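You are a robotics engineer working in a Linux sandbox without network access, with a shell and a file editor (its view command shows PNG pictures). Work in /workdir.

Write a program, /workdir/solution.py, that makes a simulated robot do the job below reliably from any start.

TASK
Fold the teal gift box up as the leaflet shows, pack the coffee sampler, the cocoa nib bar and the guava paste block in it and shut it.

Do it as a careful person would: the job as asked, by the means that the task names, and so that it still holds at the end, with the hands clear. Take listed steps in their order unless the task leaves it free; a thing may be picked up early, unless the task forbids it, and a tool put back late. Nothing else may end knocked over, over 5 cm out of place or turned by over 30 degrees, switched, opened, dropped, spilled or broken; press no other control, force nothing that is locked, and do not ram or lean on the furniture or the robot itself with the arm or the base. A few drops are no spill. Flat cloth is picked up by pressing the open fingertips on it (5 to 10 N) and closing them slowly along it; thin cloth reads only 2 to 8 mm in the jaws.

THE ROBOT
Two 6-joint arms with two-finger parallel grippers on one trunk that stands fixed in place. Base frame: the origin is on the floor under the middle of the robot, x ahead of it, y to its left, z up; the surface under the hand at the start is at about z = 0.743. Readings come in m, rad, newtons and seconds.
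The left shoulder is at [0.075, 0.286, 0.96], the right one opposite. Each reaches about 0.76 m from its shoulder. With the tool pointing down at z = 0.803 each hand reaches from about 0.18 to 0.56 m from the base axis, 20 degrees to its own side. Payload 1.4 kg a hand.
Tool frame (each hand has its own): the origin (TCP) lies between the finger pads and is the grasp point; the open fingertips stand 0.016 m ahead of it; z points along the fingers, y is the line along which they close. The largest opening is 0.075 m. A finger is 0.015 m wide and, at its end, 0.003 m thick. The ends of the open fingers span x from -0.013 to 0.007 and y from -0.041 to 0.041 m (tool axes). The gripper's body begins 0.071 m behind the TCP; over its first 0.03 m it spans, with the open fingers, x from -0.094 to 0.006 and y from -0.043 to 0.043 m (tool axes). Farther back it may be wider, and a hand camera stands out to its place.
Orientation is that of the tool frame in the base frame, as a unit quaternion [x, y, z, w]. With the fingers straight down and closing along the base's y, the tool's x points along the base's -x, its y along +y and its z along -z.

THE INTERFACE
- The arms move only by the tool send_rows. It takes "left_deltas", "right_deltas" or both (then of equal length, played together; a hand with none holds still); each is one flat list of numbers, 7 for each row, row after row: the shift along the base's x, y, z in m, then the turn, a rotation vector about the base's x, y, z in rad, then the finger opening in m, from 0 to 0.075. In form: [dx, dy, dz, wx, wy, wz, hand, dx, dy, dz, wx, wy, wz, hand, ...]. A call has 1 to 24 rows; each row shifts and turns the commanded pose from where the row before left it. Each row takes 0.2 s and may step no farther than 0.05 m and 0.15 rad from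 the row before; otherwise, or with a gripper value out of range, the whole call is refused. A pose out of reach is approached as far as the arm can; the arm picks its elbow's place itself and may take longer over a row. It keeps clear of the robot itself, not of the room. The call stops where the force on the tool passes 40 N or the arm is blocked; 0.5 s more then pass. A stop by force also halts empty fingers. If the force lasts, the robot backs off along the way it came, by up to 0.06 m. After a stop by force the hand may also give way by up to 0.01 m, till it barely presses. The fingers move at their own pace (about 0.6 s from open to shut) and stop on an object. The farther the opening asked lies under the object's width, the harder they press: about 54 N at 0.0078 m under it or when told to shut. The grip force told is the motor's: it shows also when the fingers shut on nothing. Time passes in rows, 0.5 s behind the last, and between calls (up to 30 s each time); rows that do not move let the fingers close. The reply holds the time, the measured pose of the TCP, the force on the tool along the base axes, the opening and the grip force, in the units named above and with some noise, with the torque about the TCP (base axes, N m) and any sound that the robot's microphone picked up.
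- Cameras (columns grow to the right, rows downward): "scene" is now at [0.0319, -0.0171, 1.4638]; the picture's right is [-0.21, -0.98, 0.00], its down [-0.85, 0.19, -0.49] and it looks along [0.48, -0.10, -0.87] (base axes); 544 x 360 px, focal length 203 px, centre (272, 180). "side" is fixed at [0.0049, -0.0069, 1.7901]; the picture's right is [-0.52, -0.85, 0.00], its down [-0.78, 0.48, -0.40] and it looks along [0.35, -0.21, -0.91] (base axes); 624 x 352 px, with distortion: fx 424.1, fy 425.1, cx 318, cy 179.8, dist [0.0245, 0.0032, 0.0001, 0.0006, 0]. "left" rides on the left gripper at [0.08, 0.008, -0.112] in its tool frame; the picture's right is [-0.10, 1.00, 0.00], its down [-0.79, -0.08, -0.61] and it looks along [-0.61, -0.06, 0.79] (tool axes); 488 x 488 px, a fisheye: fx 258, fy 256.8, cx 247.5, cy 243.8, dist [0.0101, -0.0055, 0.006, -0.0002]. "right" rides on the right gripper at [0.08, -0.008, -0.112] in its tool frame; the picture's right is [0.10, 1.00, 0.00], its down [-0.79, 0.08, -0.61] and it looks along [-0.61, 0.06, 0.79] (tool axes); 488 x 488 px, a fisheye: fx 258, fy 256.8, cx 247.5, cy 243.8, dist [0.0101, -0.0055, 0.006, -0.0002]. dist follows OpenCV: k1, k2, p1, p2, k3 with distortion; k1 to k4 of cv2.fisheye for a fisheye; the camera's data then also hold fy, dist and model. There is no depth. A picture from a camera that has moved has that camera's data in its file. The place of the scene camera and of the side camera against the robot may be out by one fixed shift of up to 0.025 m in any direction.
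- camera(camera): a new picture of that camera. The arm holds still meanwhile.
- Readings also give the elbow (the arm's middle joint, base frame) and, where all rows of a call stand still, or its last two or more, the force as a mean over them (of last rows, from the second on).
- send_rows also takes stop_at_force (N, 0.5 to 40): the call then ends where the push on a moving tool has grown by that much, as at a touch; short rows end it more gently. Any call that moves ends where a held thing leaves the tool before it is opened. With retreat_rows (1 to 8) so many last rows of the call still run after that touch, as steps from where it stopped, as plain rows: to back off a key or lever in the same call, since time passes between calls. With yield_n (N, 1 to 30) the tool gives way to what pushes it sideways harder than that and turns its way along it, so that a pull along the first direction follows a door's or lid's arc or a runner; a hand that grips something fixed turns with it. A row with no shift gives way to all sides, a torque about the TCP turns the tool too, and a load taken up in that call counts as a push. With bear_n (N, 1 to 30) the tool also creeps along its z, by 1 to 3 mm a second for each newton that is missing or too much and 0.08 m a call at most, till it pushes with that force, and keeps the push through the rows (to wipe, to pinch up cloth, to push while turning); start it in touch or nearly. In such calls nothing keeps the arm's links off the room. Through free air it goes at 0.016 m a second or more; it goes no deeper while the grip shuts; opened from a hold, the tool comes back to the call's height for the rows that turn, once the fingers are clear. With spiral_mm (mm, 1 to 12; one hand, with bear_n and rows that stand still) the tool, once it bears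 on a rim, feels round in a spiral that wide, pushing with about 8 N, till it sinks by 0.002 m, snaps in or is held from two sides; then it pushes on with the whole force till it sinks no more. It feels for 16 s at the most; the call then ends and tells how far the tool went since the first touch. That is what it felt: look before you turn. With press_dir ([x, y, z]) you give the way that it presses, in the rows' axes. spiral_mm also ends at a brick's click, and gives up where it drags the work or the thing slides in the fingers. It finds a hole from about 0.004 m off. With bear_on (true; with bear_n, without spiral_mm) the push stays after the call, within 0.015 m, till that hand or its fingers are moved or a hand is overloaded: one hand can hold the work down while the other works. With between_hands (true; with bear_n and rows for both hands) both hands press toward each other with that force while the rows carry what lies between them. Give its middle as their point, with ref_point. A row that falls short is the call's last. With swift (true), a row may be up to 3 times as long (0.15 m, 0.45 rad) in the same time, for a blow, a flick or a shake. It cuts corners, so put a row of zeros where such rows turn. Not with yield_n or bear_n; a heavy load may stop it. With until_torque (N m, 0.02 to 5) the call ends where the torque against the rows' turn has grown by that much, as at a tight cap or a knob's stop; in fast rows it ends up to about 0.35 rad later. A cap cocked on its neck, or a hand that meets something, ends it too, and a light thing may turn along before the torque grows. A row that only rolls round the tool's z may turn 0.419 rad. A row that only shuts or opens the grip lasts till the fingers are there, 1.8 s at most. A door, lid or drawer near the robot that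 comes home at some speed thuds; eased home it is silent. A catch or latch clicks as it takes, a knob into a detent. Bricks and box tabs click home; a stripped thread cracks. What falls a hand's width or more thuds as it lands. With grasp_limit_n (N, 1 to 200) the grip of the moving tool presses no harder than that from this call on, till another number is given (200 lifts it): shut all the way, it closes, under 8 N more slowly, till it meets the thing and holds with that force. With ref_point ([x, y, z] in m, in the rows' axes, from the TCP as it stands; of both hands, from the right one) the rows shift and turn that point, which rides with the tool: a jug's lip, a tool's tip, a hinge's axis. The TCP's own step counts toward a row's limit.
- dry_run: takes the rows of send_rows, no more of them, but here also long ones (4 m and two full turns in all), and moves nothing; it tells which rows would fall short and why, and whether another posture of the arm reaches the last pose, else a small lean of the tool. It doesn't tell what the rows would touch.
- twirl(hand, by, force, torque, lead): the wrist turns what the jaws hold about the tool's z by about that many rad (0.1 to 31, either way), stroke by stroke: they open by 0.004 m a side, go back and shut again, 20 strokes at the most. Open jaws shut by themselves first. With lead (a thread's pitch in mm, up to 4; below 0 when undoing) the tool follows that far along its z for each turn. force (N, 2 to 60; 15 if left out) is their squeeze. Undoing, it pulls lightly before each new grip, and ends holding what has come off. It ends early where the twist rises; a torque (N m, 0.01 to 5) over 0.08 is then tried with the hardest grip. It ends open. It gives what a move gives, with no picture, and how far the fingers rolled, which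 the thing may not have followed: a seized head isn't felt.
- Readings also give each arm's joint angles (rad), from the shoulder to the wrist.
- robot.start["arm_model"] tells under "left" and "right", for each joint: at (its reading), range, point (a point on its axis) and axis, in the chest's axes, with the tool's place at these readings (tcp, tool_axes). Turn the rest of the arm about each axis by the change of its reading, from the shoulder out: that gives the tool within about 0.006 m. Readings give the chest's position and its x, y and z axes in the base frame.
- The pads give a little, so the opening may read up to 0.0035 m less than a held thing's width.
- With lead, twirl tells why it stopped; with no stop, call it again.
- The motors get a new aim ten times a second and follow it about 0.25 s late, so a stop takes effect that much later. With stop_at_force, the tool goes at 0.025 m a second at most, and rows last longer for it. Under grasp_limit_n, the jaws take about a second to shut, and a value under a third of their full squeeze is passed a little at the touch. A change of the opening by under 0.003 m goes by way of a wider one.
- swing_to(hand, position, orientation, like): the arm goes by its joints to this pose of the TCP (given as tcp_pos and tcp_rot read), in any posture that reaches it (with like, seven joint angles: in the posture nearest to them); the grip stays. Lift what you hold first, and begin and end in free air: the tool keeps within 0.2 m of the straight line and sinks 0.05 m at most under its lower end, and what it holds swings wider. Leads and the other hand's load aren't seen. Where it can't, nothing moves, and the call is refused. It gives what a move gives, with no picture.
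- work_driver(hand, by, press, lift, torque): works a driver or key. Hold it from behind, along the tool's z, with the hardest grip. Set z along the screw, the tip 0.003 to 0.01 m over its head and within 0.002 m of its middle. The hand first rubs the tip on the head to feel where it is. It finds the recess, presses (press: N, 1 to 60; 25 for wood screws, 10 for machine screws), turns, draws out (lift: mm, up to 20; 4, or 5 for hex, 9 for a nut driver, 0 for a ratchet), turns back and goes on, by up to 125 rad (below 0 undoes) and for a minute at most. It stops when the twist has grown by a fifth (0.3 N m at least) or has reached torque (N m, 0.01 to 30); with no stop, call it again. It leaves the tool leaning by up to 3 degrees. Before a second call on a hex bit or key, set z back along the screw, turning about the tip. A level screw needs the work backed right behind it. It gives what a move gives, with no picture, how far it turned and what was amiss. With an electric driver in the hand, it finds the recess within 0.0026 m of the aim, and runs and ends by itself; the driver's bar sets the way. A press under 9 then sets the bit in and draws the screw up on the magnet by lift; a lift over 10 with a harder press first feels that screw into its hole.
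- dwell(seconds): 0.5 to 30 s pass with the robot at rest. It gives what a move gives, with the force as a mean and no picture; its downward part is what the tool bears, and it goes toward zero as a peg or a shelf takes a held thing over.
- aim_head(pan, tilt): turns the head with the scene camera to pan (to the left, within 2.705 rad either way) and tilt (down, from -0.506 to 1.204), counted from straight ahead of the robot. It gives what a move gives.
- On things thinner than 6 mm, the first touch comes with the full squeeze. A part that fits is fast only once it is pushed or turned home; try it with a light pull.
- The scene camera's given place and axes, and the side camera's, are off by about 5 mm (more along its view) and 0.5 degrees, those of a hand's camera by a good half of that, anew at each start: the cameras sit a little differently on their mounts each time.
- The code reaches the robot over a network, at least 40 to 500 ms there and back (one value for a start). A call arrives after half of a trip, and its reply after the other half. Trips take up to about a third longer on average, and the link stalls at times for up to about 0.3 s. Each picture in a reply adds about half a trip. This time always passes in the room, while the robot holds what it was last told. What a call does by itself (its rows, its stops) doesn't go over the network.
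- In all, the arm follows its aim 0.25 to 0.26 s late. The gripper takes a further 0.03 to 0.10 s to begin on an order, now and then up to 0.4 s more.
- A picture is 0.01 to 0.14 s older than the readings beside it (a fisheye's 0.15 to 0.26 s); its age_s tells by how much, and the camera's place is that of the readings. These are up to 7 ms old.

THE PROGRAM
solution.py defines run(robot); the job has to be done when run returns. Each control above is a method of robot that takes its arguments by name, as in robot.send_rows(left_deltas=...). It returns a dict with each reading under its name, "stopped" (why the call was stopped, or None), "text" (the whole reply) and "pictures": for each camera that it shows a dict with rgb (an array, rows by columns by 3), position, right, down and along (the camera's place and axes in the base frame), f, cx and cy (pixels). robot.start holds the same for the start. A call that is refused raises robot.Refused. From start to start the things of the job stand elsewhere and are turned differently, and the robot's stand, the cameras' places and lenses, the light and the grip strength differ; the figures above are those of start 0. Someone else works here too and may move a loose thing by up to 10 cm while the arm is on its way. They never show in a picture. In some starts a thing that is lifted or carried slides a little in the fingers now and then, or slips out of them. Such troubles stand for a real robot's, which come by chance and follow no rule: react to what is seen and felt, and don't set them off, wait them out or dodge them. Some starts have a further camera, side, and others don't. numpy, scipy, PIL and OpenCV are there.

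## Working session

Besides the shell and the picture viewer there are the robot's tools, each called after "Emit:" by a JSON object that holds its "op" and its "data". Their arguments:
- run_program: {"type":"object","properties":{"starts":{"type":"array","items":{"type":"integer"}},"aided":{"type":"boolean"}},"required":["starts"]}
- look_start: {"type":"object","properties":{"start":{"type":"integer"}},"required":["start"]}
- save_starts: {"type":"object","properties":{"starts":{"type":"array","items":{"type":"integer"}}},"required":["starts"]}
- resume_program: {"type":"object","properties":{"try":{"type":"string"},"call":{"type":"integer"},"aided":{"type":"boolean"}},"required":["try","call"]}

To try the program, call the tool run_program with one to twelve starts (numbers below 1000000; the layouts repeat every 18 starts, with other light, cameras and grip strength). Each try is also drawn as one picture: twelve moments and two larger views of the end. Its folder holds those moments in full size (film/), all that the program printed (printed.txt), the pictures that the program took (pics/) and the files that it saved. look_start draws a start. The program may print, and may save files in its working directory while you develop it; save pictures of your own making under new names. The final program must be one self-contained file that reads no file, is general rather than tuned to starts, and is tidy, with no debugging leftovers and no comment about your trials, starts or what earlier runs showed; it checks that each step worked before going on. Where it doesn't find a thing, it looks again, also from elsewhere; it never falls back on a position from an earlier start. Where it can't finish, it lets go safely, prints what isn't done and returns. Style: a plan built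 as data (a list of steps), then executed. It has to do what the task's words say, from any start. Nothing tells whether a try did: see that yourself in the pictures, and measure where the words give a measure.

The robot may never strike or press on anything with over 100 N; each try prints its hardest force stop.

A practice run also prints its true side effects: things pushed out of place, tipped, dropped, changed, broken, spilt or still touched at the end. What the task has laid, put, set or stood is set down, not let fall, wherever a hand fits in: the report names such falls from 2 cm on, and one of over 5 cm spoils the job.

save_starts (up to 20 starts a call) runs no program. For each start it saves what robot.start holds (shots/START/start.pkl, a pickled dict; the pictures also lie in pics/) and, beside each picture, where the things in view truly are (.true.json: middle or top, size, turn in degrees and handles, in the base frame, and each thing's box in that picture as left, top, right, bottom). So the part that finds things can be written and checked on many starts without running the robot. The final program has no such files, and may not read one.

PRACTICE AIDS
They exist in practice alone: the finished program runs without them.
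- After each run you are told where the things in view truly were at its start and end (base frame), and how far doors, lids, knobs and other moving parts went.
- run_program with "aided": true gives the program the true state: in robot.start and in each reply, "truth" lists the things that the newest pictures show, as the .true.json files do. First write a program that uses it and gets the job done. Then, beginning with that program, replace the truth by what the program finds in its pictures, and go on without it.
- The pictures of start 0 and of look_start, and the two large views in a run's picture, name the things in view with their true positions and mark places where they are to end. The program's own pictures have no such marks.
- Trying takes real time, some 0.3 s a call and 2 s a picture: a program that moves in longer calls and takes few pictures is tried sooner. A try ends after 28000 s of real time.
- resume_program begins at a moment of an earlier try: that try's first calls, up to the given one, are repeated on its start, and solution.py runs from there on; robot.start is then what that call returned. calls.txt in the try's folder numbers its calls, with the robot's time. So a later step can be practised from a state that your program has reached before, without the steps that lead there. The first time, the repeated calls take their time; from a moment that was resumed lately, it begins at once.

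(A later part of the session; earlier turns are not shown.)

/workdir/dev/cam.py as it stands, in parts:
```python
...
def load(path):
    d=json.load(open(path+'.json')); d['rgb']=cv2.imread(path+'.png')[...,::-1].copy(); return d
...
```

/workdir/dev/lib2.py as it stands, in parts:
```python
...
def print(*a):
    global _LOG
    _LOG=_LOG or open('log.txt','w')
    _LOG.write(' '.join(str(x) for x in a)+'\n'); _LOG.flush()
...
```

```bash
cd /workdir/dev; for f in e28.py s5.py e30.py t9.py e25.py e26.py e27.py e29.py; do echo "#### $f"; cat $f; done
```

```text
#### e28.py
def tab(j, tag, hand):
    T = truth(j); t, i = (T.get(f'{hand} {n}', {}).get('now') for n in ('wall top', 'inner wall'))
    s = f't={t} i={i} X={98.1 - 6.8 * sin(t) - 65.9 * sin(180 - t - i):.1f} Z={66.6 + 6.8 * cos(t) - 65.9 * cos(180 - t - i):.1f}' if t and i else ''
    log(j.robot.n, tag, j.tip(hand).round(), f"g{j.arms.opening(hand):.1f} gf{j.robot.last[hand + '_grip_force']} F{np.round(j.robot.last[hand + '_force'])}", s, true_place(j))
def home(job, hand):
    def at(Z, grip, f=0, up=0): return job.way(hand, 94.5, 22 - up * 0.7, Z + up, nod=45, grip=grip, push=(0, 0, -f))
    def deep(gap, Y, nod): return job.way(hand, 100 + (gap - 10) / 6, Y, 24, nod=nod, gap=gap, finger=1)
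    job.go(hand, deep(32, 10, 35), deep(26, 22, 45), step=8); tab(job, 'deep', hand)
    job.go(hand, deep(18, 22, 45), *[at(24, 0)] * 7, grasp_limit_n=200); tab(job, 'squeezed', hand)
    for f, n in ((10, 18), (18, 18), (20, 12), (22, 8)):
        job.go(hand, *[at(15, 0, f)] * 3, step=8, grasp_limit_n=n); tab(job, f'palm{f}', hand)
        if clicked(job): break
    job.go(hand, *[at(15, 0, f)] * 3, grasp_limit_n=4); tab(job, 'eased', hand)
    job.go(hand, *[at(15, 40, f)] * 2, at(18, 40, 3), grasp_limit_n=200); tab(job, 'open', hand)
def out(job, hand):
    w = job.arms.way[hand]; w = w._replace(grip=40, push=np.zeros(3))
    job.go(hand, w, w, w, w._replace(p=w.p - w.R[:, 2] * 90), step=15); rep(job, 'out', hand)
def lid_work(j):
    off = take_lid(j, 'left'); fold_tuck(j, 'right', 130); j.sight.folds['tuck'] = 76; j.go('left', *off); cheat(j); save(j, 'tuck')
    start_wings(j); j.sight.folds.update({'left wing': 40, 'right wing': 40}); cheat(j); save(j, 'w1'); fold_wings(j)
    look(j, 'flaps'); save(j, 'flaps'); shut(j); look(j, 'shut')
def hold_side(job, hand):
    def at(grip, f=0, up=0): return job.way(hand, 94.5, 10 - up * 0.6, 28 + up, nod=32, grip=grip, push=(0, 0, -f))
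    job.go(hand, at(50, up=80), at(50, up=50)); job.arms.settle(hand, within=3); job.go(hand, at(50), step=15); job.go(hand, *[at(0)] * 5, at(0, 4), grasp_limit_n=25); rep(job, 'held', hand)
def main(j):
    cheat(j); hold_side(j, 'right')
    roll(j, 'left'); out(j, 'left'); out(j, 'right'); look(j, 'clicked'); j.sight.folds.update(lid=0, tuck=0); save(j, 'clicked'); lid_work(j)
#### s5.py

def clicked(job): return 'click' in job.arms.reply['text']
def press_top(job, hand):
    def at(Z, f=0): return job.way(hand, 92, -12, Z, roll=90, lean=4, nod=8, push=(0, 0, -f))
    job.go(hand, at(120), at(84)); job.arms.settle(hand); job.go(hand, at(69), at(69, 8), step=8); rep(job, 'p8', hand)
    for f in (16, 26): job.go(hand, at(69, f), at(69, f)); rep(job, f'p{f}', hand)
    job.go(hand, at(74), at(110), job.way(hand, 260, -30, 170, gap=75))
def squeeze(job, hand, palm=True):
    def at(Z, grip, f=0, up=0): return job.way(hand, 94.5, 18 - up * 0.7, Z + up, nod=45, grip=grip, push=(0, 0, -f))
    job.go(hand, at(32, 40, up=80), at(32, 40, up=50)); job.arms.settle(hand); job.go(hand, at(32, 40), step=12)
    job.go(hand, *[at(32, 0)] * 5, grasp_limit_n=200); rep(job, 'squeezed', hand); g = job.arms.opening(hand)
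    if palm:
        job.go(hand, *[at(32, g + 3)] * 4); rep(job, 'eased', hand)
        for f in (0, 10, 20, 28):
            job.go(hand, at(16, g + 3, f), at(16, g + 3, f), step=8); rep(job, f'palm{f}', hand)
        job.go(hand, at(24, g + 3))
    job.go(hand, *[at(30, 26)] * 3, at(30, 26, up=80), step=15); rep(job, 'out', hand)

SIZES = {'coffee sampler': (46, 85, 20), 'cocoa nib bar': (40, 88, 16), 'guava paste block': (42, 70, 17)}
def pack(job, name, spot, X0, X1, tilt):
    width, _, height = SIZES[name]; hand = 'left' if spot[1] > 0 else 'right'; s = SIDE[hand]; Z = max(height - 12, 5)
    def at(place, nod, up=0, grip=70, X=0, Y=0, lean=0):
        return job.way(hand, s * X, Y - max(up - 60, 0) * 0.4, Z + up + abs(sin(lean)) * width / 2, nod=nod, lean=s * lean, grip=grip, place=place)
    def margin(place, nod): return min(joints_for(hand, *at(place, nod, up)[:2], job.arms.errors[hand])[1] for up in (0, 70))
    place, nod = max((((*spot[:2], spot[2] + flip), nod) for flip in (0, 180) for nod in (22, 28, 34, 40)), key=lambda c: min(margin(*c), 0.3) - c[1] / 500)
    log(name, place, nod, margin(place, nod))
    job.go(hand, at(place, nod, 120), at(place, nod, 40), step=40); job.arms.settle(hand); job.go(hand, at(place, nod), step=12); job.arms.settle(hand)
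    job.go(hand, *[at(place, nod, grip=0)] * 6, grasp_limit_n=25); gap = job.arms.opening(hand); rep(job, 'grip', hand)
    def put(up, grip, X): return at(None, nod, up, grip, X, 4, tilt)
    job.go(hand, at(place, nod, 40, 0), at(place, nod, 120, 0), at(None, nod, 120, 0, s * 260, 0), put(120, 0, X0), put(75, 0, X0)); job.arms.settle(hand); rep(job, 'over', hand); snap(job, hand, 'over')
    job.go(hand, put(30, 0, X0), step=15); job.arms.settle(hand); rep(job, 'low', hand)
    job.go(hand, put(7, 0, X0), put(5, 0, X1), put(3, 0, X1), step=8); rep(job, 'down', hand)
    job.go(hand, *[put(3, gap + 7, X1)] * 3, put(30, gap + 7, X1 + 27 * sin(tilt)), step=10); job.go(hand, put(110, gap + 7, X1 + 60 * sin(tilt)), job.way(hand, 260, -30, 170, gap=75)); rep(job, 'out', hand)
    T = truth(job); b = true_place(job)
    log([(n[:5], (rot_z(b[2]).T @ (np.array(T[n]['centre']) * 1e3 - [*b[:2], 743])).round(), round(wrap(2 * (T[n]['yaw'] - b[2])) / 2), T[n]['tilt']) for n in SIZES if n in T])

def flip(job, hands, *rolls):
    job.arms.move({h: [job.way(h, 240, 0, 200, lean=50, nod=10, roll=roll, gap=75) for roll in rolls] for h in hands}, step=45)
def take_lid(job, hand):
    def at(out, grip, press=0):
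        way = job.behind(hand, 'lid', (58, 206), {}, off=0, lean=68, roll=-90, nod=job.sight.folds['back'] - 90, grip=grip)
        return way._replace(p=way.p - way.R[:, 2] * out, push=np.array([0, 0, -press]))
    flip(job, [hand], 0, -90)
    job.go(hand, at(120, 75), at(90, 75)); job.arms.settle(hand); job.go(hand, at(0, 75), step=15); job.arms.settle(hand); rep(job, 'in', hand)
    job.go(hand, *[at(0, 0)] * 5, at(0, 0, 3), grasp_limit_n=200); rep(job, 'grip', hand)
    return [at(0, 40)] * 3 + [at(110, 40)]

def bend(job, hand, at, top, strength):
    """One fingertip bends a flap over and back while the other hand, gripping the card, braces against it."""
    other = OTHER[hand]; hold = job.arms.way[other]
    def move(*steps):
        ways = [at(a, force) for a, force in steps]
        braces = [hold._replace(push=hold.push - w.push, point=hold.R.T @ (w.p + w.R @ w.point - hold.p)) for w in ways]
        job.arms.move({hand: ways, other: braces}, step=10)
    for a in np.linspace(0, top, 9)[1:]:
        move((a - top / 16, strength * (a - top / 16 + 18)), (a, strength * (a + 18))); rep(job, f'a{a:.0f} {job.arms.miss(hand, job.arms.way[hand]).round()} {job.arms.miss(other, job.arms.way[other]).round()}', hand)
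        job.arms.correct(hand, other, most=20)
    job.arms.settle(hand, other, within=2, most=20); rep(job, 'top', hand); job.arms.wait(10)
    for h in HANDS: job.arms.trim[h] *= 0.3
    move((top - 20, strength * top * 0.5), (top * 0.7, strength * top * 0.15), (top * 0.55, 0), (top * 0.42, 0)); job.go(other, hold)

def fold_tuck(job, hand, top=148):
    def at(a, force=0, off=5, r=44):
        how = ramp(a, [0, 30, 60, 90], lean=[60, 48, 36, 30], nod=[-6, 2, 8, 15], roll=[94, 96, 96, 90])
        return job.behind(hand, 'tuck', (20, 246 + r), {'tuck': a}, force, off, **how)
    job.go(hand, job.way(hand, 190, 40, 230, lean=55, roll=90), job.way(hand, 125, 95, 230, lean=60, nod=-3, roll=92), at(-15, 0, 14))
    bend(job, hand, at, top, 0.05); job.go(hand, job.way(hand, 200, 30, 240, lean=50, roll=90), step=20); rep(job, 'rest', hand)

def two(job, at, *specs, **options):
    job.arms.move({h: [at(h, *spec) for spec in specs] for h in HANDS}, **options)

def start_wings(job, top=70):
    def at(hand, a, grip, r=26, up=0, place=None):
        return job.behind(hand, f'{hand} wing', (87.2 + r, 192 + up + max(r - 26, 0) * 0.5), {f'{hand} wing': a}, off=0, lean=60 - a / 6, roll=90, yaw=-a, grip=grip, place=place)
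    flip(job, ['left'], -90, 0, 90); two(job, at, (0, 60, 100), (0, 60, 70)); job.arms.settle(*HANDS, within=3); two(job, at, (0, 60), step=15)
    two(job, at, *[(0, 0)] * 5, grasp_limit_n=200); rep(job, 'grip', 'left'); rep(job, 'grip', 'right')
    near = np.array([345, 0, -90]); two(job, at, (0, 0, 26, 4), (0, 0, 26, 4, near), (0, 0, 26, 0, near), step=12); job.sight.place[:] = near; rep(job, 'moved', 'right')
    two(job, at, *[(a, 0) for a in np.linspace(0, top, 6)], step=15); rep(job, 'top', 'right'); job.arms.wait(5)
    back = 0.56 * top
    two(job, at, (top * 0.8, 0), (back, 0), *[(back, 30)] * 3, (back, 30, 80), step=15); rep(job, 'rest', 'right')

def fold_wings(job, top=156):
    def at(hand, a, force=0, gap=None, off=4, r=35):
        across = r * sin(a) - off * cos(a) + 1.5
        way = job.behind(hand, f'{hand} wing', (87.2 + r, 192), {f'{hand} wing': a}, 0, off, lean=64, roll=-90, finger=1, gap=gap or across)
        return way._replace(push=frame(job.sight.place)[1][:, 0] * -SIDE[hand] * force)
    a0 = min(job.sight.folds[f'{h} wing'] for h in HANDS)
    flip(job, HANDS, 90, 0, -90); two(job, at, (a0 - 25, 0, 50, 25, 75), (a0, 0, 60, 16, 46)); job.arms.settle(*HANDS, within=3)
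    for a, gap, r in ((82, 60, 42), (98, 56, 38), (112, 50, 35)):
        two(job, at, (a, 0.07 * (a - a0 * 0.7), gap, 4, r), step=10); job.arms.correct(*HANDS); rep(job, f'a{a}', 'right', 1)
    two(job, at, *[(116, 5)] * 2, (128, 6)); job.arms.correct(*HANDS); rep(job, 'set', 'right', 1)
    two(job, at, (135, 6), (145, 6), *[(top, 5, None, 1.5)] * 3, step=10, grasp_limit_n=200); job.arms.settle(*HANDS, within=3); rep(job, 'top', 'left', 1); rep(job, 'top', 'right', 1); job.arms.wait(10)
    for h in HANDS: job.arms.trim[h][:] = 0
    two(job, at, (135,), (115, 0, 48), (95, 0, 58), (75, 0, 58), (75, 0, 58, 70), step=15); rep(job, 'rest', 'right', 1)
    flip(job, HANDS, -90, 0)

def shut(job, hand='right', top=138):
    def on(panel, spot, tilt, tuck):
        R, t = folded({**job.sight.folds, 'lid': tilt + 90 - job.sight.folds['back'], 'tuck': tuck})[panel]
        return (R @ [0, spot, -1.5] + t)[1:]
    def pinch(tilt, tuck, press=0, r=34, wider=0, up=0):
        """One fingertip on the tuck, the other behind the lid, which leans forward by tilt."""
        nod = max(tilt - 90 + tuck / 2, -20); Y, Z = on('tuck', 246.1 + r, tilt, tuck) + (up + 4) * np.array([-sin(nod), cos(nod)]) - wider / 2 * np.array([cos(nod), sin(nod)])
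        span = (r * sin(tuck) - 1.5 * cos(tuck) + 1.5) / cos(tilt - nod)
        return job.way(hand, 10, Y, Z, lean=42, roll=90, nod=nod, finger=-1, gap=span + wider, push=(0, press * sin(tilt), -press * cos(tilt)))
    def flat(tilt, nod, gap, press, up=0):
        Y, Z = on('lid', 246.1 - 24, tilt, 0)
        return job.way(hand, 10, Y, Z + 4 + up, lean=42, roll=90, nod=nod, finger=1, gap=gap, push=(0, -press * cos(tilt), -press * sin(tilt)))
    def stop(off, force=0, out=0, up=0): return job.way(OTHER[hand], 35 + out, 71 + off, 45 + out * 0.3 + up, lean=58, nod=-3, yaw=5, push=(0, -force, 0))
    def both(*ways):
        B = frame(job.sight.place)[1]
        job.arms.move({hand: ways, OTHER[hand]: [stop(0, max(w.push @ B[:, 1], 0)) for w in ways]}, step=8)
    a = job.sight.folds['tuck']; back = -3
    job.arms.move({hand: [job.way(hand, 170, 25, 225, lean=42, roll=90, grip=60), pinch(0, a, wider=20, up=24)], OTHER[hand]: [stop(-20, 0, 170, 60), stop(18, 0, 100), stop(14)]}); job.arms.settle(*HANDS)
    both(pinch(0, a, wider=20, up=2), pinch(back, 95, 3, wider=8), pinch(back, 108, 6, wider=2), pinch(back, 122, 8)); rep(job, 'bent', hand, -1); job.arms.correct(*HANDS)
    both(pinch(back, 130, 8), *[pinch(back, top, 7)] * 3); rep(job, 'pinched', hand, -1); job.arms.correct(*HANDS)
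    for lid in (15, 30, 45, 60, 72): both(pinch(lid, top, 5)); rep(job, f'lid{lid} {job.arms.miss(hand, job.arms.way[hand]).round()}', hand, -1); job.arms.correct(*HANDS)
    snap(job, 'scene', 'half')
    both(pinch(73, 125, 2, 30), pinch(74, 112, 0, 22)); rep(job, 'eased', hand, -1)
    both(flat(74, 30, 34, 2), flat(75, 12, 60, 3)); rep(job, 'off', hand, 1)
    both(flat(82, 12, 60, 5), flat(90, 12, 60, 10), flat(90, 12, 60, 16)); rep(job, 'pressed', hand, 1); job.arms.wait(10)
    job.arms.move({hand: [flat(90, 12, 60, 0, 4), flat(90, 12, 60, 0, 70)], OTHER[hand]: [stop(14), stop(18, 0, 100), stop(-20, 0, 170, 60)]}, step=15); rep(job, 'shut', hand)

def away(job, hand): job.go(hand, job.way(hand, 260, -30, 170, gap=75), step=45)
def flaps(j):
    off = take_lid(j, 'left'); fold_tuck(j, 'right', 142); j.sight.folds['tuck'] = 82; j.go('left', *off)
    for h in ('right', 'left'):
        off = hold_front(j, OTHER[h]); fold_wing(j, h); j.go(OTHER[h], *off)
#### e30.py
def start_wings(job, top=90):
    def at(hand, a, grip, r=32, up=0, place=None):
        return job.behind(hand, f'{hand} wing', (87.2 + r, 186 + up + max(r - 32, 0) * 0.35), {f'{hand} wing': a}, off=0, lean=np.interp(a, [0, 85], [61, 71]), roll=90, yaw=-a, grip=grip, place=place)
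    flip(job, ['left'], -90, 0, 90); two(job, at, (0, 60, 100), (0, 60, 70)); job.arms.settle(*HANDS, within=3); two(job, at, (0, 60), step=15)
    two(job, at, *[(0, 0)] * 5, grasp_limit_n=200); rep(job, 'grip', 'left'); rep(job, 'grip', 'right')
    near = np.array([340, 0, -90]); two(job, at, (0, 0, 32, 4), (0, 0, 32, 4, near), (0, 0, 32, 0, near), step=12); job.sight.place[:] = near; rep(job, 'moved', 'right')
    two(job, at, *[(a, 0) for a in np.linspace(0, top, 6)], step=15); rep(job, 'top', 'right'); job.arms.wait(5); back = 0.56 * top
    two(job, at, (top * 0.8, 0), (back, 0), *[(back, 30)] * 3, (back, 30, 80), step=15); rep(job, 'rest', 'right')
def fold_wings(job, top=156):
    def at(hand, a, force=0, gap=None, off=4, r=35, finger=1, out=0):
        across = r * sin(a) - off * cos(a) + 1.5
        way = job.behind(hand, f'{hand} wing', (87.2 + r, 192), {f'{hand} wing': a}, 0, off, lean=64, roll=-90, finger=finger, gap=gap or across)
        inward = frame(job.sight.place)[1][:, 0] * -SIDE[hand]
        return way._replace(push=inward * force, p=way.p - inward * out)
    a0 = min(job.sight.folds[f'{h} wing'] for h in HANDS)
    flip(job, HANDS, 90, 0, -90); two(job, at, (a0, 0, 60, 4, 44, 1, 70), (a0, 0, 60, 4, 44, 1, 22)); job.arms.settle(*HANDS, within=2)
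    for a, gap, r in ((66, 60, 43), (82, 60, 40), (98, 56, 37), (112, 50, 35)):
        two(job, at, (a, 0.07 * (a - a0 * 0.7), gap, 4, r), step=10); job.arms.correct(*HANDS); rep(job, f'a{a}', 'right', 1)
    two(job, at, *[(116, 5)] * 2, (128, 6)); job.arms.correct(*HANDS); rep(job, 'set', 'right', 1)
    two(job, at, (135, 6), (145, 6), *[(top, 5, None, 1.5)] * 3, step=10, grasp_limit_n=200); job.arms.settle(*HANDS, within=3); rep(job, 'top', 'left', 1); rep(job, 'top', 'right', 1); job.arms.wait(10)
    for h in HANDS: job.arms.trim[h][:] = 0
    two(job, at, (135,), (115, 0, 48), (95, 0, 58), (85, 0, 58), (85, 0, 58, 4, 35, 1, 80), step=15); rep(job, 'rest', 'right', 1)
    flip(job, HANDS, -90, 0)
def shut(job, hand='right', top=132):
    def on(panel, spot, tilt, tuck):
        R, t = folded({**job.sight.folds, 'lid': tilt + 90 - job.sight.folds['back'], 'tuck': tuck})[panel]
        return (R @ [0, spot, -1.5] + t)[1:]
    def pinch(tilt, tuck, press=0, r=34, wider=0, up=0):
        """One fingertip on the tuck, the other behind the lid, which leans forward by tilt."""
        nod = max(tilt - 90 + tuck / 2, -20); Y, Z = on('tuck', 246.1 + r, tilt, tuck) + (up + 4) * np.array([-sin(nod), cos(nod)]) - wider / 2 * np.array([cos(nod), sin(nod)])
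        span = (r * sin(tuck) - 1.5 * cos(tuck) + 1.5) / cos(tilt - nod)
        return job.way(hand, 10, Y, Z, lean=42, roll=90, nod=nod, finger=-1, gap=span + wider, push=(0, press * sin(tilt), -press * cos(tilt)))
    def flat(tilt, nod, gap, press, up=0):
        Y, Z = on('lid', 246.1 - 24, tilt, 0)
        return job.way(hand, 10, Y, Z + 4 + up, lean=42, roll=90, nod=nod, finger=1, gap=gap, push=(0, -press * cos(tilt), -press * sin(tilt)))
    def stop(off, out=0, up=0): return job.way(OTHER[hand], 30 + out, -66 - off, 25 + out * 0.3 + up, lean=45, nod=12, roll=90)
    def both(*ways): job.go(hand, *ways, step=8)
    a = job.sight.folds['tuck']; back = -3
    job.arms.move({hand: [job.way(hand, 170, 25, 225, lean=42, roll=90, grip=60), pinch(0, a, wider=20, up=24)], OTHER[hand]: [stop(20, 130, 60), stop(14, 20), stop(1)]}); job.arms.settle(*HANDS)
    both(pinch(0, a, wider=20, up=2), pinch(back, 95, 3, wider=8), pinch(back, 108, 6, wider=2), pinch(back, 122, 8)); rep(job, 'bent', hand, -1); job.arms.correct(hand)
    both(pinch(back, 128, 8), *[pinch(back, top, 7)] * 3); rep(job, 'pinched', hand, -1); job.arms.correct(hand)
    for lid in (15, 30, 45, 60, 72): both(pinch(lid, top, 5)); rep(job, f'lid{lid} {job.arms.miss(hand, job.arms.way[hand]).round()}', hand, -1); job.arms.correct(hand)
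    snap(job, 'scene', 'half')
    both(pinch(73, 125, 2, 30), pinch(74, 112, 0, 22)); rep(job, 'eased', hand, -1)
    both(flat(74, 30, 34, 2), flat(75, 12, 60, 3)); rep(job, 'off', hand, 1)
    both(flat(82, 12, 60, 5), flat(90, 12, 60, 10), flat(90, 12, 60, 16)); rep(job, 'pressed', hand, 1); job.arms.wait(10)
    job.arms.move({hand: [flat(90, 12, 60, 0, 4), flat(90, 12, 60, 0, 70)], OTHER[hand]: [stop(14, 20), stop(20, 130, 60)]}, step=15); rep(job, 'shut', hand)
def lid_work(j):
    off = take_lid(j, 'left'); fold_tuck(j, 'right', 130); j.sight.folds['tuck'] = 76; j.go('left', *off); cheat(j); save(j, 'tuck')
    start_wings(j); j.sight.folds.update({'left wing': 52, 'right wing': 52}); cheat(j); save(j, 'w1'); fold_wings(j)
    look(j, 'flaps'); save(j, 'flaps'); shut(j); look(j, 'shut')
def main(j):
    shut(j); look(j, 'shut'); j.arms.wait(20); look(j, 'end')
#### t9.py
exec(''.join(open(f).read() for f in('s1.py','s2.py','s3.py','s4.py','s5.py',EXP)))
F={'BW':86,'FW':88,**{h+k:90 for h in'LR' for k in('FE','BE','OW','WT','IW')}}
import re,io,contextlib
def quiet(j,f):
    b=io.StringIO()
    with contextlib.redirect_stdout(b): attempt(j,f)
    print(re.sub(r' [LR](FE|BE|OW|WT|IW)=(8[5-9]|9[0-4])| [BF]W=(8[4-9]|9[0-2])','',b.getvalue()))
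def packed(c=416):
    j=start(place=(c,-10,-91),folds=F,goods={'coffee sampler':(c,35,-90),'cocoa nib bar':(c,-10,-90),'guava paste block':(c,-53,-90)})
    for n in GOODS: j.robot.rb.d.qpos[j.robot.rb.m.jnt_qposadr[j.robot.rb.m.body(n).jntadr[0]]+2]+=.003
    j.park(); return j
def mg(j,h,*ways):
    for w in ways:
        q,m=joints_for(h,w.p,w.R,j.arms.errors[h]); print(round(m,2),np.array2string(q,precision=2))
def contacts(j):
    s=j.robot.rb; f=np.zeros(6); o={}
    for k,(a,b) in enumerate(s.d.contact.geom):
        mujoco.mj_contactForce(s.m,s.d,k,f); key=short(s.names[a])+':'+short(s.names[b]); o[key]=o.get(key,0)+f[0]
    print('CONTACTS',{k:round(v,1) for k,v in o.items() if v>.5})
#### e25.py
def ear_grip(job, hand, end, grip=50, up=0, wall=90, press=0):
    inward, high = 40, 24
    Y, Z = 61.5 + high * cos(wall) - inward * sin(wall), 1.5 + high * sin(wall) + inward * cos(wall)
    nod = (40 if end > 0 else 22) - end * (90 - wall)
    return job.way(hand, 94, end * Y - up * sin(nod) * 0.6, Z + up, nod=nod, grip=grip, push=(0, 0, -press))
def square(job):
    ends = {'left': 1, 'right': -1}; walls = {'left': job.sight.folds['back'], 'right': job.sight.folds['front']}
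    def both(*specs, **k): job.arms.move({h: [ear_grip(job, h, ends[h], **{'wall': walls[h], **s}) for s in specs] for h in HANDS}, **k)
    both(dict(up=90), dict(up=45)); job.arms.settle(*HANDS); both(dict(), step=15); job.arms.settle(*HANDS); rep(job, 'in', 'left'); rep(job, 'in', 'right')
    both(*[dict(grip=0)] * 4, grasp_limit_n=200); rep(job, 'grip', 'left'); rep(job, 'grip', 'right')
    both(dict(grip=0, wall=91, press=3), dict(grip=0, wall=92, press=6), step=8); rep(job, 'up', 'left'); rep(job, 'up', 'right')
    job.go('right', *[ear_grip(job, 'right', -1, 40)] * 3, ear_grip(job, 'right', -1, 40, 70)); rep(job, 'off', 'right')
def roll(job, hand):
    T = range(8)
    def at(t, off=4, **own):
        outer, bend = np.interp(t, T, [0, 25, 55, 85, 90, 90, 90, 90]), np.interp(t, T, [0, 32, 42, 52, 62, 95, 125, 150])
        folds = {f'{hand} outer': outer, f'{hand} top': max(bend - 50, bend / 4), f'{hand} inner': min(50, bend * 0.75)}
        how = {**ramp(t, T, nod=[12, 20, 25, 25, 25, 25, 25, 25], lean=[56, 50, 32, 15, 12, 3, 0, 0], gap=[0, 0, 0, 0, 44, 48, 44, 34],
                      force=[0, 1, 1.5, 2, 2.5, 3, 3, 2], spot=[212, 212, 204, 194, 194, 200, 208, 216]), **own}
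        return job.behind(hand, f'{hand} inner', (how.pop('spot'), -5), folds, off=off, finger=-1, floor=8, **how)
    job.go(hand, at(0, -90, spot=255), at(0, -20, spot=250))
    job.go(hand, at(0, -3, spot=245), at(0, -3), step=10); rep(job, 'under', hand, -1)
    for t in range(1, 8):
        job.go(hand, at(t - 0.5), at(t), step=8); rep(job, f'roll{t}', hand, -1)
    job.arms.wait(4); rep(job, 'waited', hand, -1); home(job, hand)
def home(job, hand):
    def at(Z, gap, f=0, grip=None, Y=22, nod=42): return job.way(hand, 100 + (gap - 10) / 6, Y, Z, nod=nod, gap=gap, grip=grip, finger=1, push=(0, 0, -f))
    job.go(hand, at(24, 32, Y=10, nod=35), at(24, 26), step=8); rep(job, 'deep', hand, 1)
    job.go(hand, at(24, 18), *[at(24, 10, grip=0)] * 7, grasp_limit_n=9); rep(job, 'squeezed', hand, 1)
    for f in (0, 8, 15, 22):
        job.go(hand, at(16, 10, f, 0), at(16, 10, f, 0)); rep(job, f'palm{f}', hand, 1)
        if 'click' in job.arms.reply['text']: break
    job.go(hand, at(16, 10, 22, 0)); rep(job, 'more', hand, 1)
    job.go(hand, *[at(18, 10, 4, 0)] * 2, grasp_limit_n=30)
def let_go(job, hand):
    w = job.arms.way[hand]; w = w._replace(grip=32, push=np.zeros(3))
    job.go(hand, w, w, w, w._replace(p=w.p - w.R[:, 2] * 80)); rep(job, 'rest', hand, -1)
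def ears(job, hand):
    come, press, leave = holder(job, OTHER[hand], 45, 0, 12, lean=32, nod=10)
    job.go(OTHER[hand], *come); job.go(OTHER[hand], *press, step=10)
    ear(job, hand, 1, 142); cheat(job); ear(job, hand, -1, 140); cheat(job)
    job.go(OTHER[hand], *leave)
def main(j):
    square(j); save(j, 'sq'); roll(j, 'right'); save(j, 'rollr'); let_go(j, 'left'); roll(j, 'left'); let_go(j, 'left'); let_go(j, 'right'); look(j, 'rolled'); save(j, 'rolled')
#### e26.py
exec_ = None
def let_go(job, hand):
    w = job.arms.way[hand]; w = w._replace(grip=32, push=np.zeros(3))
    job.go(hand, w, w, w, w._replace(p=w.p - w.R[:, 2] * 80)); rep(job, 'rest', hand, -1)
def press_top(job, hand):
    def at(Z, f=0): return job.way(hand, 95, -5, Z, nod=25, roll=0, lean=0, push=(0, 0, -f))
    job.go(hand, at(120), at(80)); job.arms.settle(hand); job.go(hand, at(68), at(68, 8), step=8); rep(job, 'p8', hand)
    job.go(hand, at(68, 15)); rep(job, 'p15', hand); job.go(hand, at(68, 25)); rep(job, 'p25', hand); job.go(hand, at(72), at(110)); rep(job, 'off', hand)
def hold_side(job, hand):
    def at(Z, g, f=0): return job.way(hand, 94.5, 5 - (Z - 25) * 0.47, Z, nod=25, grip=g, push=(0, 0, -f))
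    job.go(hand, at(110, 45), at(25, 45), step=20); job.go(hand, *[at(25, 6)] * 4, at(25, 6, 5)); rep(job, 'held', hand)
def straddle(job, hand):
    a0 = job.sight.folds[f'{hand} outer']
    def at(a, r=50, gap=62, out=4, **k):
        return job.behind(hand, f'{hand} outer', (98.1 + r, 0), {f'{hand} outer': a}, off=out, gap=gap, finger=1, lean=90 - a, nod=25, **k)
    job.go(hand, at(a0, 120, 75, 12), at(a0, 55, 75, 12), step=20); rep(job, 'over', hand, 1)
    job.go(hand, at(a0, 55, 66), at(70, 53), at(90), step=12); rep(job, 'up', hand, 1)
    job.go(hand, at(90, 40, 50), at(90, 32, 36), step=8); rep(job, 't6', hand, 1)
def home(job, hand):
    def at(Y, Z, nod, gap, f=0): return job.way(hand, 102, Y, Z, nod=nod, gap=gap, finger=1, push=(0, 0, -f))
    job.go(hand, at(15, 24, 38, 32), at(25, 17, 47, 26), step=8); rep(job, 'deep', hand, 1)
    for f in (0, 8, 14): job.go(hand, at(25, 13, 47, 26, f), at(25, 13, 47, 26, f)); rep(job, f'palm{f}', hand, 1)
    for g in (18, 12, 8): job.go(hand, *[at(25, 13, 47, g, 14)] * 3); rep(job, f'g{g}', hand, 1)
def main(j):
    cheat(j); j.go('right', j.way('right', 260, -30, 170, gap=75)); press_top(j, 'left'); cheat(j); hold_side(j, 'left'); cheat(j); straddle(j, 'right'); save(j, 't6'); home(j, 'right'); snap(j, 'left', 'home'); snap(j, 'scene', 'home')
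    let_go(j, 'right'); let_go(j, 'left'); look(j, 'rolled'); save(j, 'rolled')
#### e27.py
def lid_work(j):
    off = take_lid(j, 'left'); fold_tuck(j, 'right', 130); j.sight.folds['tuck'] = 76; j.go('left', *off); cheat(j); save(j, 'tuck')
    start_wings(j); j.sight.folds.update({'left wing': 40, 'right wing': 40}); cheat(j); save(j, 'w1'); fold_wings(j)
    look(j, 'flaps'); save(j, 'flaps'); shut(j); look(j, 'shut')
def main(j):
    cheat(j); j.sight.folds.update(front=88, back=84, lid=0, tuck=0)
    squeeze(j, 'right'); cheat(j); press_top(j, 'right'); cheat(j)
    squeeze(j, 'left', False); cheat(j); press_top(j, 'left')
    look(j, 'clicked'); save(j, 'clicked'); lid_work(j)
#### e29.py
def main(j):
    import time
    def show(tag): log(tag, [(round(j.arms.opening(h), 1), j.robot.last[h + '_grip_force']) for h in HANDS])
    def shut_(h, g, n=8, **k): j.go(h, *[j.arms.way[h]._replace(grip=g)] * n, **k); show(f'{h} {g} {k}')
    shut_('right', 0, grasp_limit_n=25); shut_('left', 0, grasp_limit_n=200); shut_('left', 0, grasp_limit_n=12); shut_('left', 0, grasp_limit_n=200); shut_('right', 0, grasp_limit_n=8)
    shut_('right', 0, grasp_limit_n=200); shut_('left', 0, grasp_limit_n=12)
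    for k in range(6): j.arms.wait(25); show('wait')
```

```bash
cd /workdir; for d in runs/03[89]* runs/04* runs/05*; do echo -n "$(basename $d): "; ls $d | grep shot | sed -E 's/shot[0-9]+_//; s/_(left|right|scene).pkl//' | uniq | tr '\n' ' '; echo; done; cd dev; python3 v.py 045 3 1.0 ears | head; python3 - <<'E'
import pickle,glob
f=sorted(glob.glob('/workdir/runs/045*/shot*ears*'))[-1]; r=pickle.load(open(f,'rb')); print(f,r.keys()); print([(t['name'],t.get('now')) for t in r['truth']]); print(r['folds'])
E
```

```text
038_start4: b1 out f1 fw b2 exc 
039_start4: b1 out exc 
040_start4: b1 out exc 
041_start4: b1 out f1 fw bw 
042_start4: bw exc 
043_start4: earsr earsl rollr exc 
044_start4: earsr earsl rollr rolll 
045_start4: ears exc 
046_start4: rolled 
047_start4: exc 
048_start4: rolled 
049_start4: rolled 
050_start4: clicked over packed tuck flaps exc 
051_start4: clicked exc 
052_start4: exc 
053_start4: exc 
054_start4: rollr exc 
055_start4: clicked flaps exc 
056_start4: 
056_start5: 
056_start6: 
056_start7: 
057_start4: goods over packed exc 
058_start4: flaps exc 
059_start4: half shut end 
/workdir/runs/045_start4/shot003_ears_scene.pkl dict_keys(['stopped', 'text', 'time', 'left_tcp_pos', 'left_tcp_rot', 'left_force', 'left_torque', 'left_grip_width', 'left_grip_force', 'left_joint angles', 'left_elbow', 'right_tcp_pos', 'right_tcp_rot', 'right_force', 'right_torque', 'right_grip_width', 'right_grip_force', 'right_joint angles', 'right_elbow', 'chest position', 'chest axes', 'head pan, tilt', 'truth', 'arm_model', "left joints allow a turn about the tool's z of", "right joints allow a turn about the tool's z of", 'taken', 'left_mean force', 'right_mean force', 'pictures', 'state', 'spread', 'folds'])
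[('teal gift box', None), ('coffee sampler', None), ('teal gift box inside', None), ('cocoa nib bar', None), ('guava paste block', None), ('teal gift box left inner wall', 17.0), ('teal gift box right inner wall', 15.9), ('teal gift box left wall top', 0.3), ('teal gift box right wall top', 0.7), ('teal gift box left lid wing', -1.3), ('teal gift box right lid wing', -9.9), ('teal gift box left outer wall', 0.2), ('teal gift box right outer wall', 0.0), ('teal gift box right front ear', 83.2), ('teal gift box left front ear', 90.4), ('teal gift box left back ear', 90.9)]
{'front': 84.5, 'back': 68.3, 'lid': -2.3, 'tuck': 0.1, 'left front ear': 90.4, 'left back ear': 90.9, 'left wing': -1.3, 'left outer': 0.2, 'left top': 0.3, 'left inner': 17.0, 'right front ear': 83.2, 'right back ear': 88.4, 'right wing': -9.9, 'right outer': 0.0, 'right top': 0.7, 'right inner': 15.9}
```

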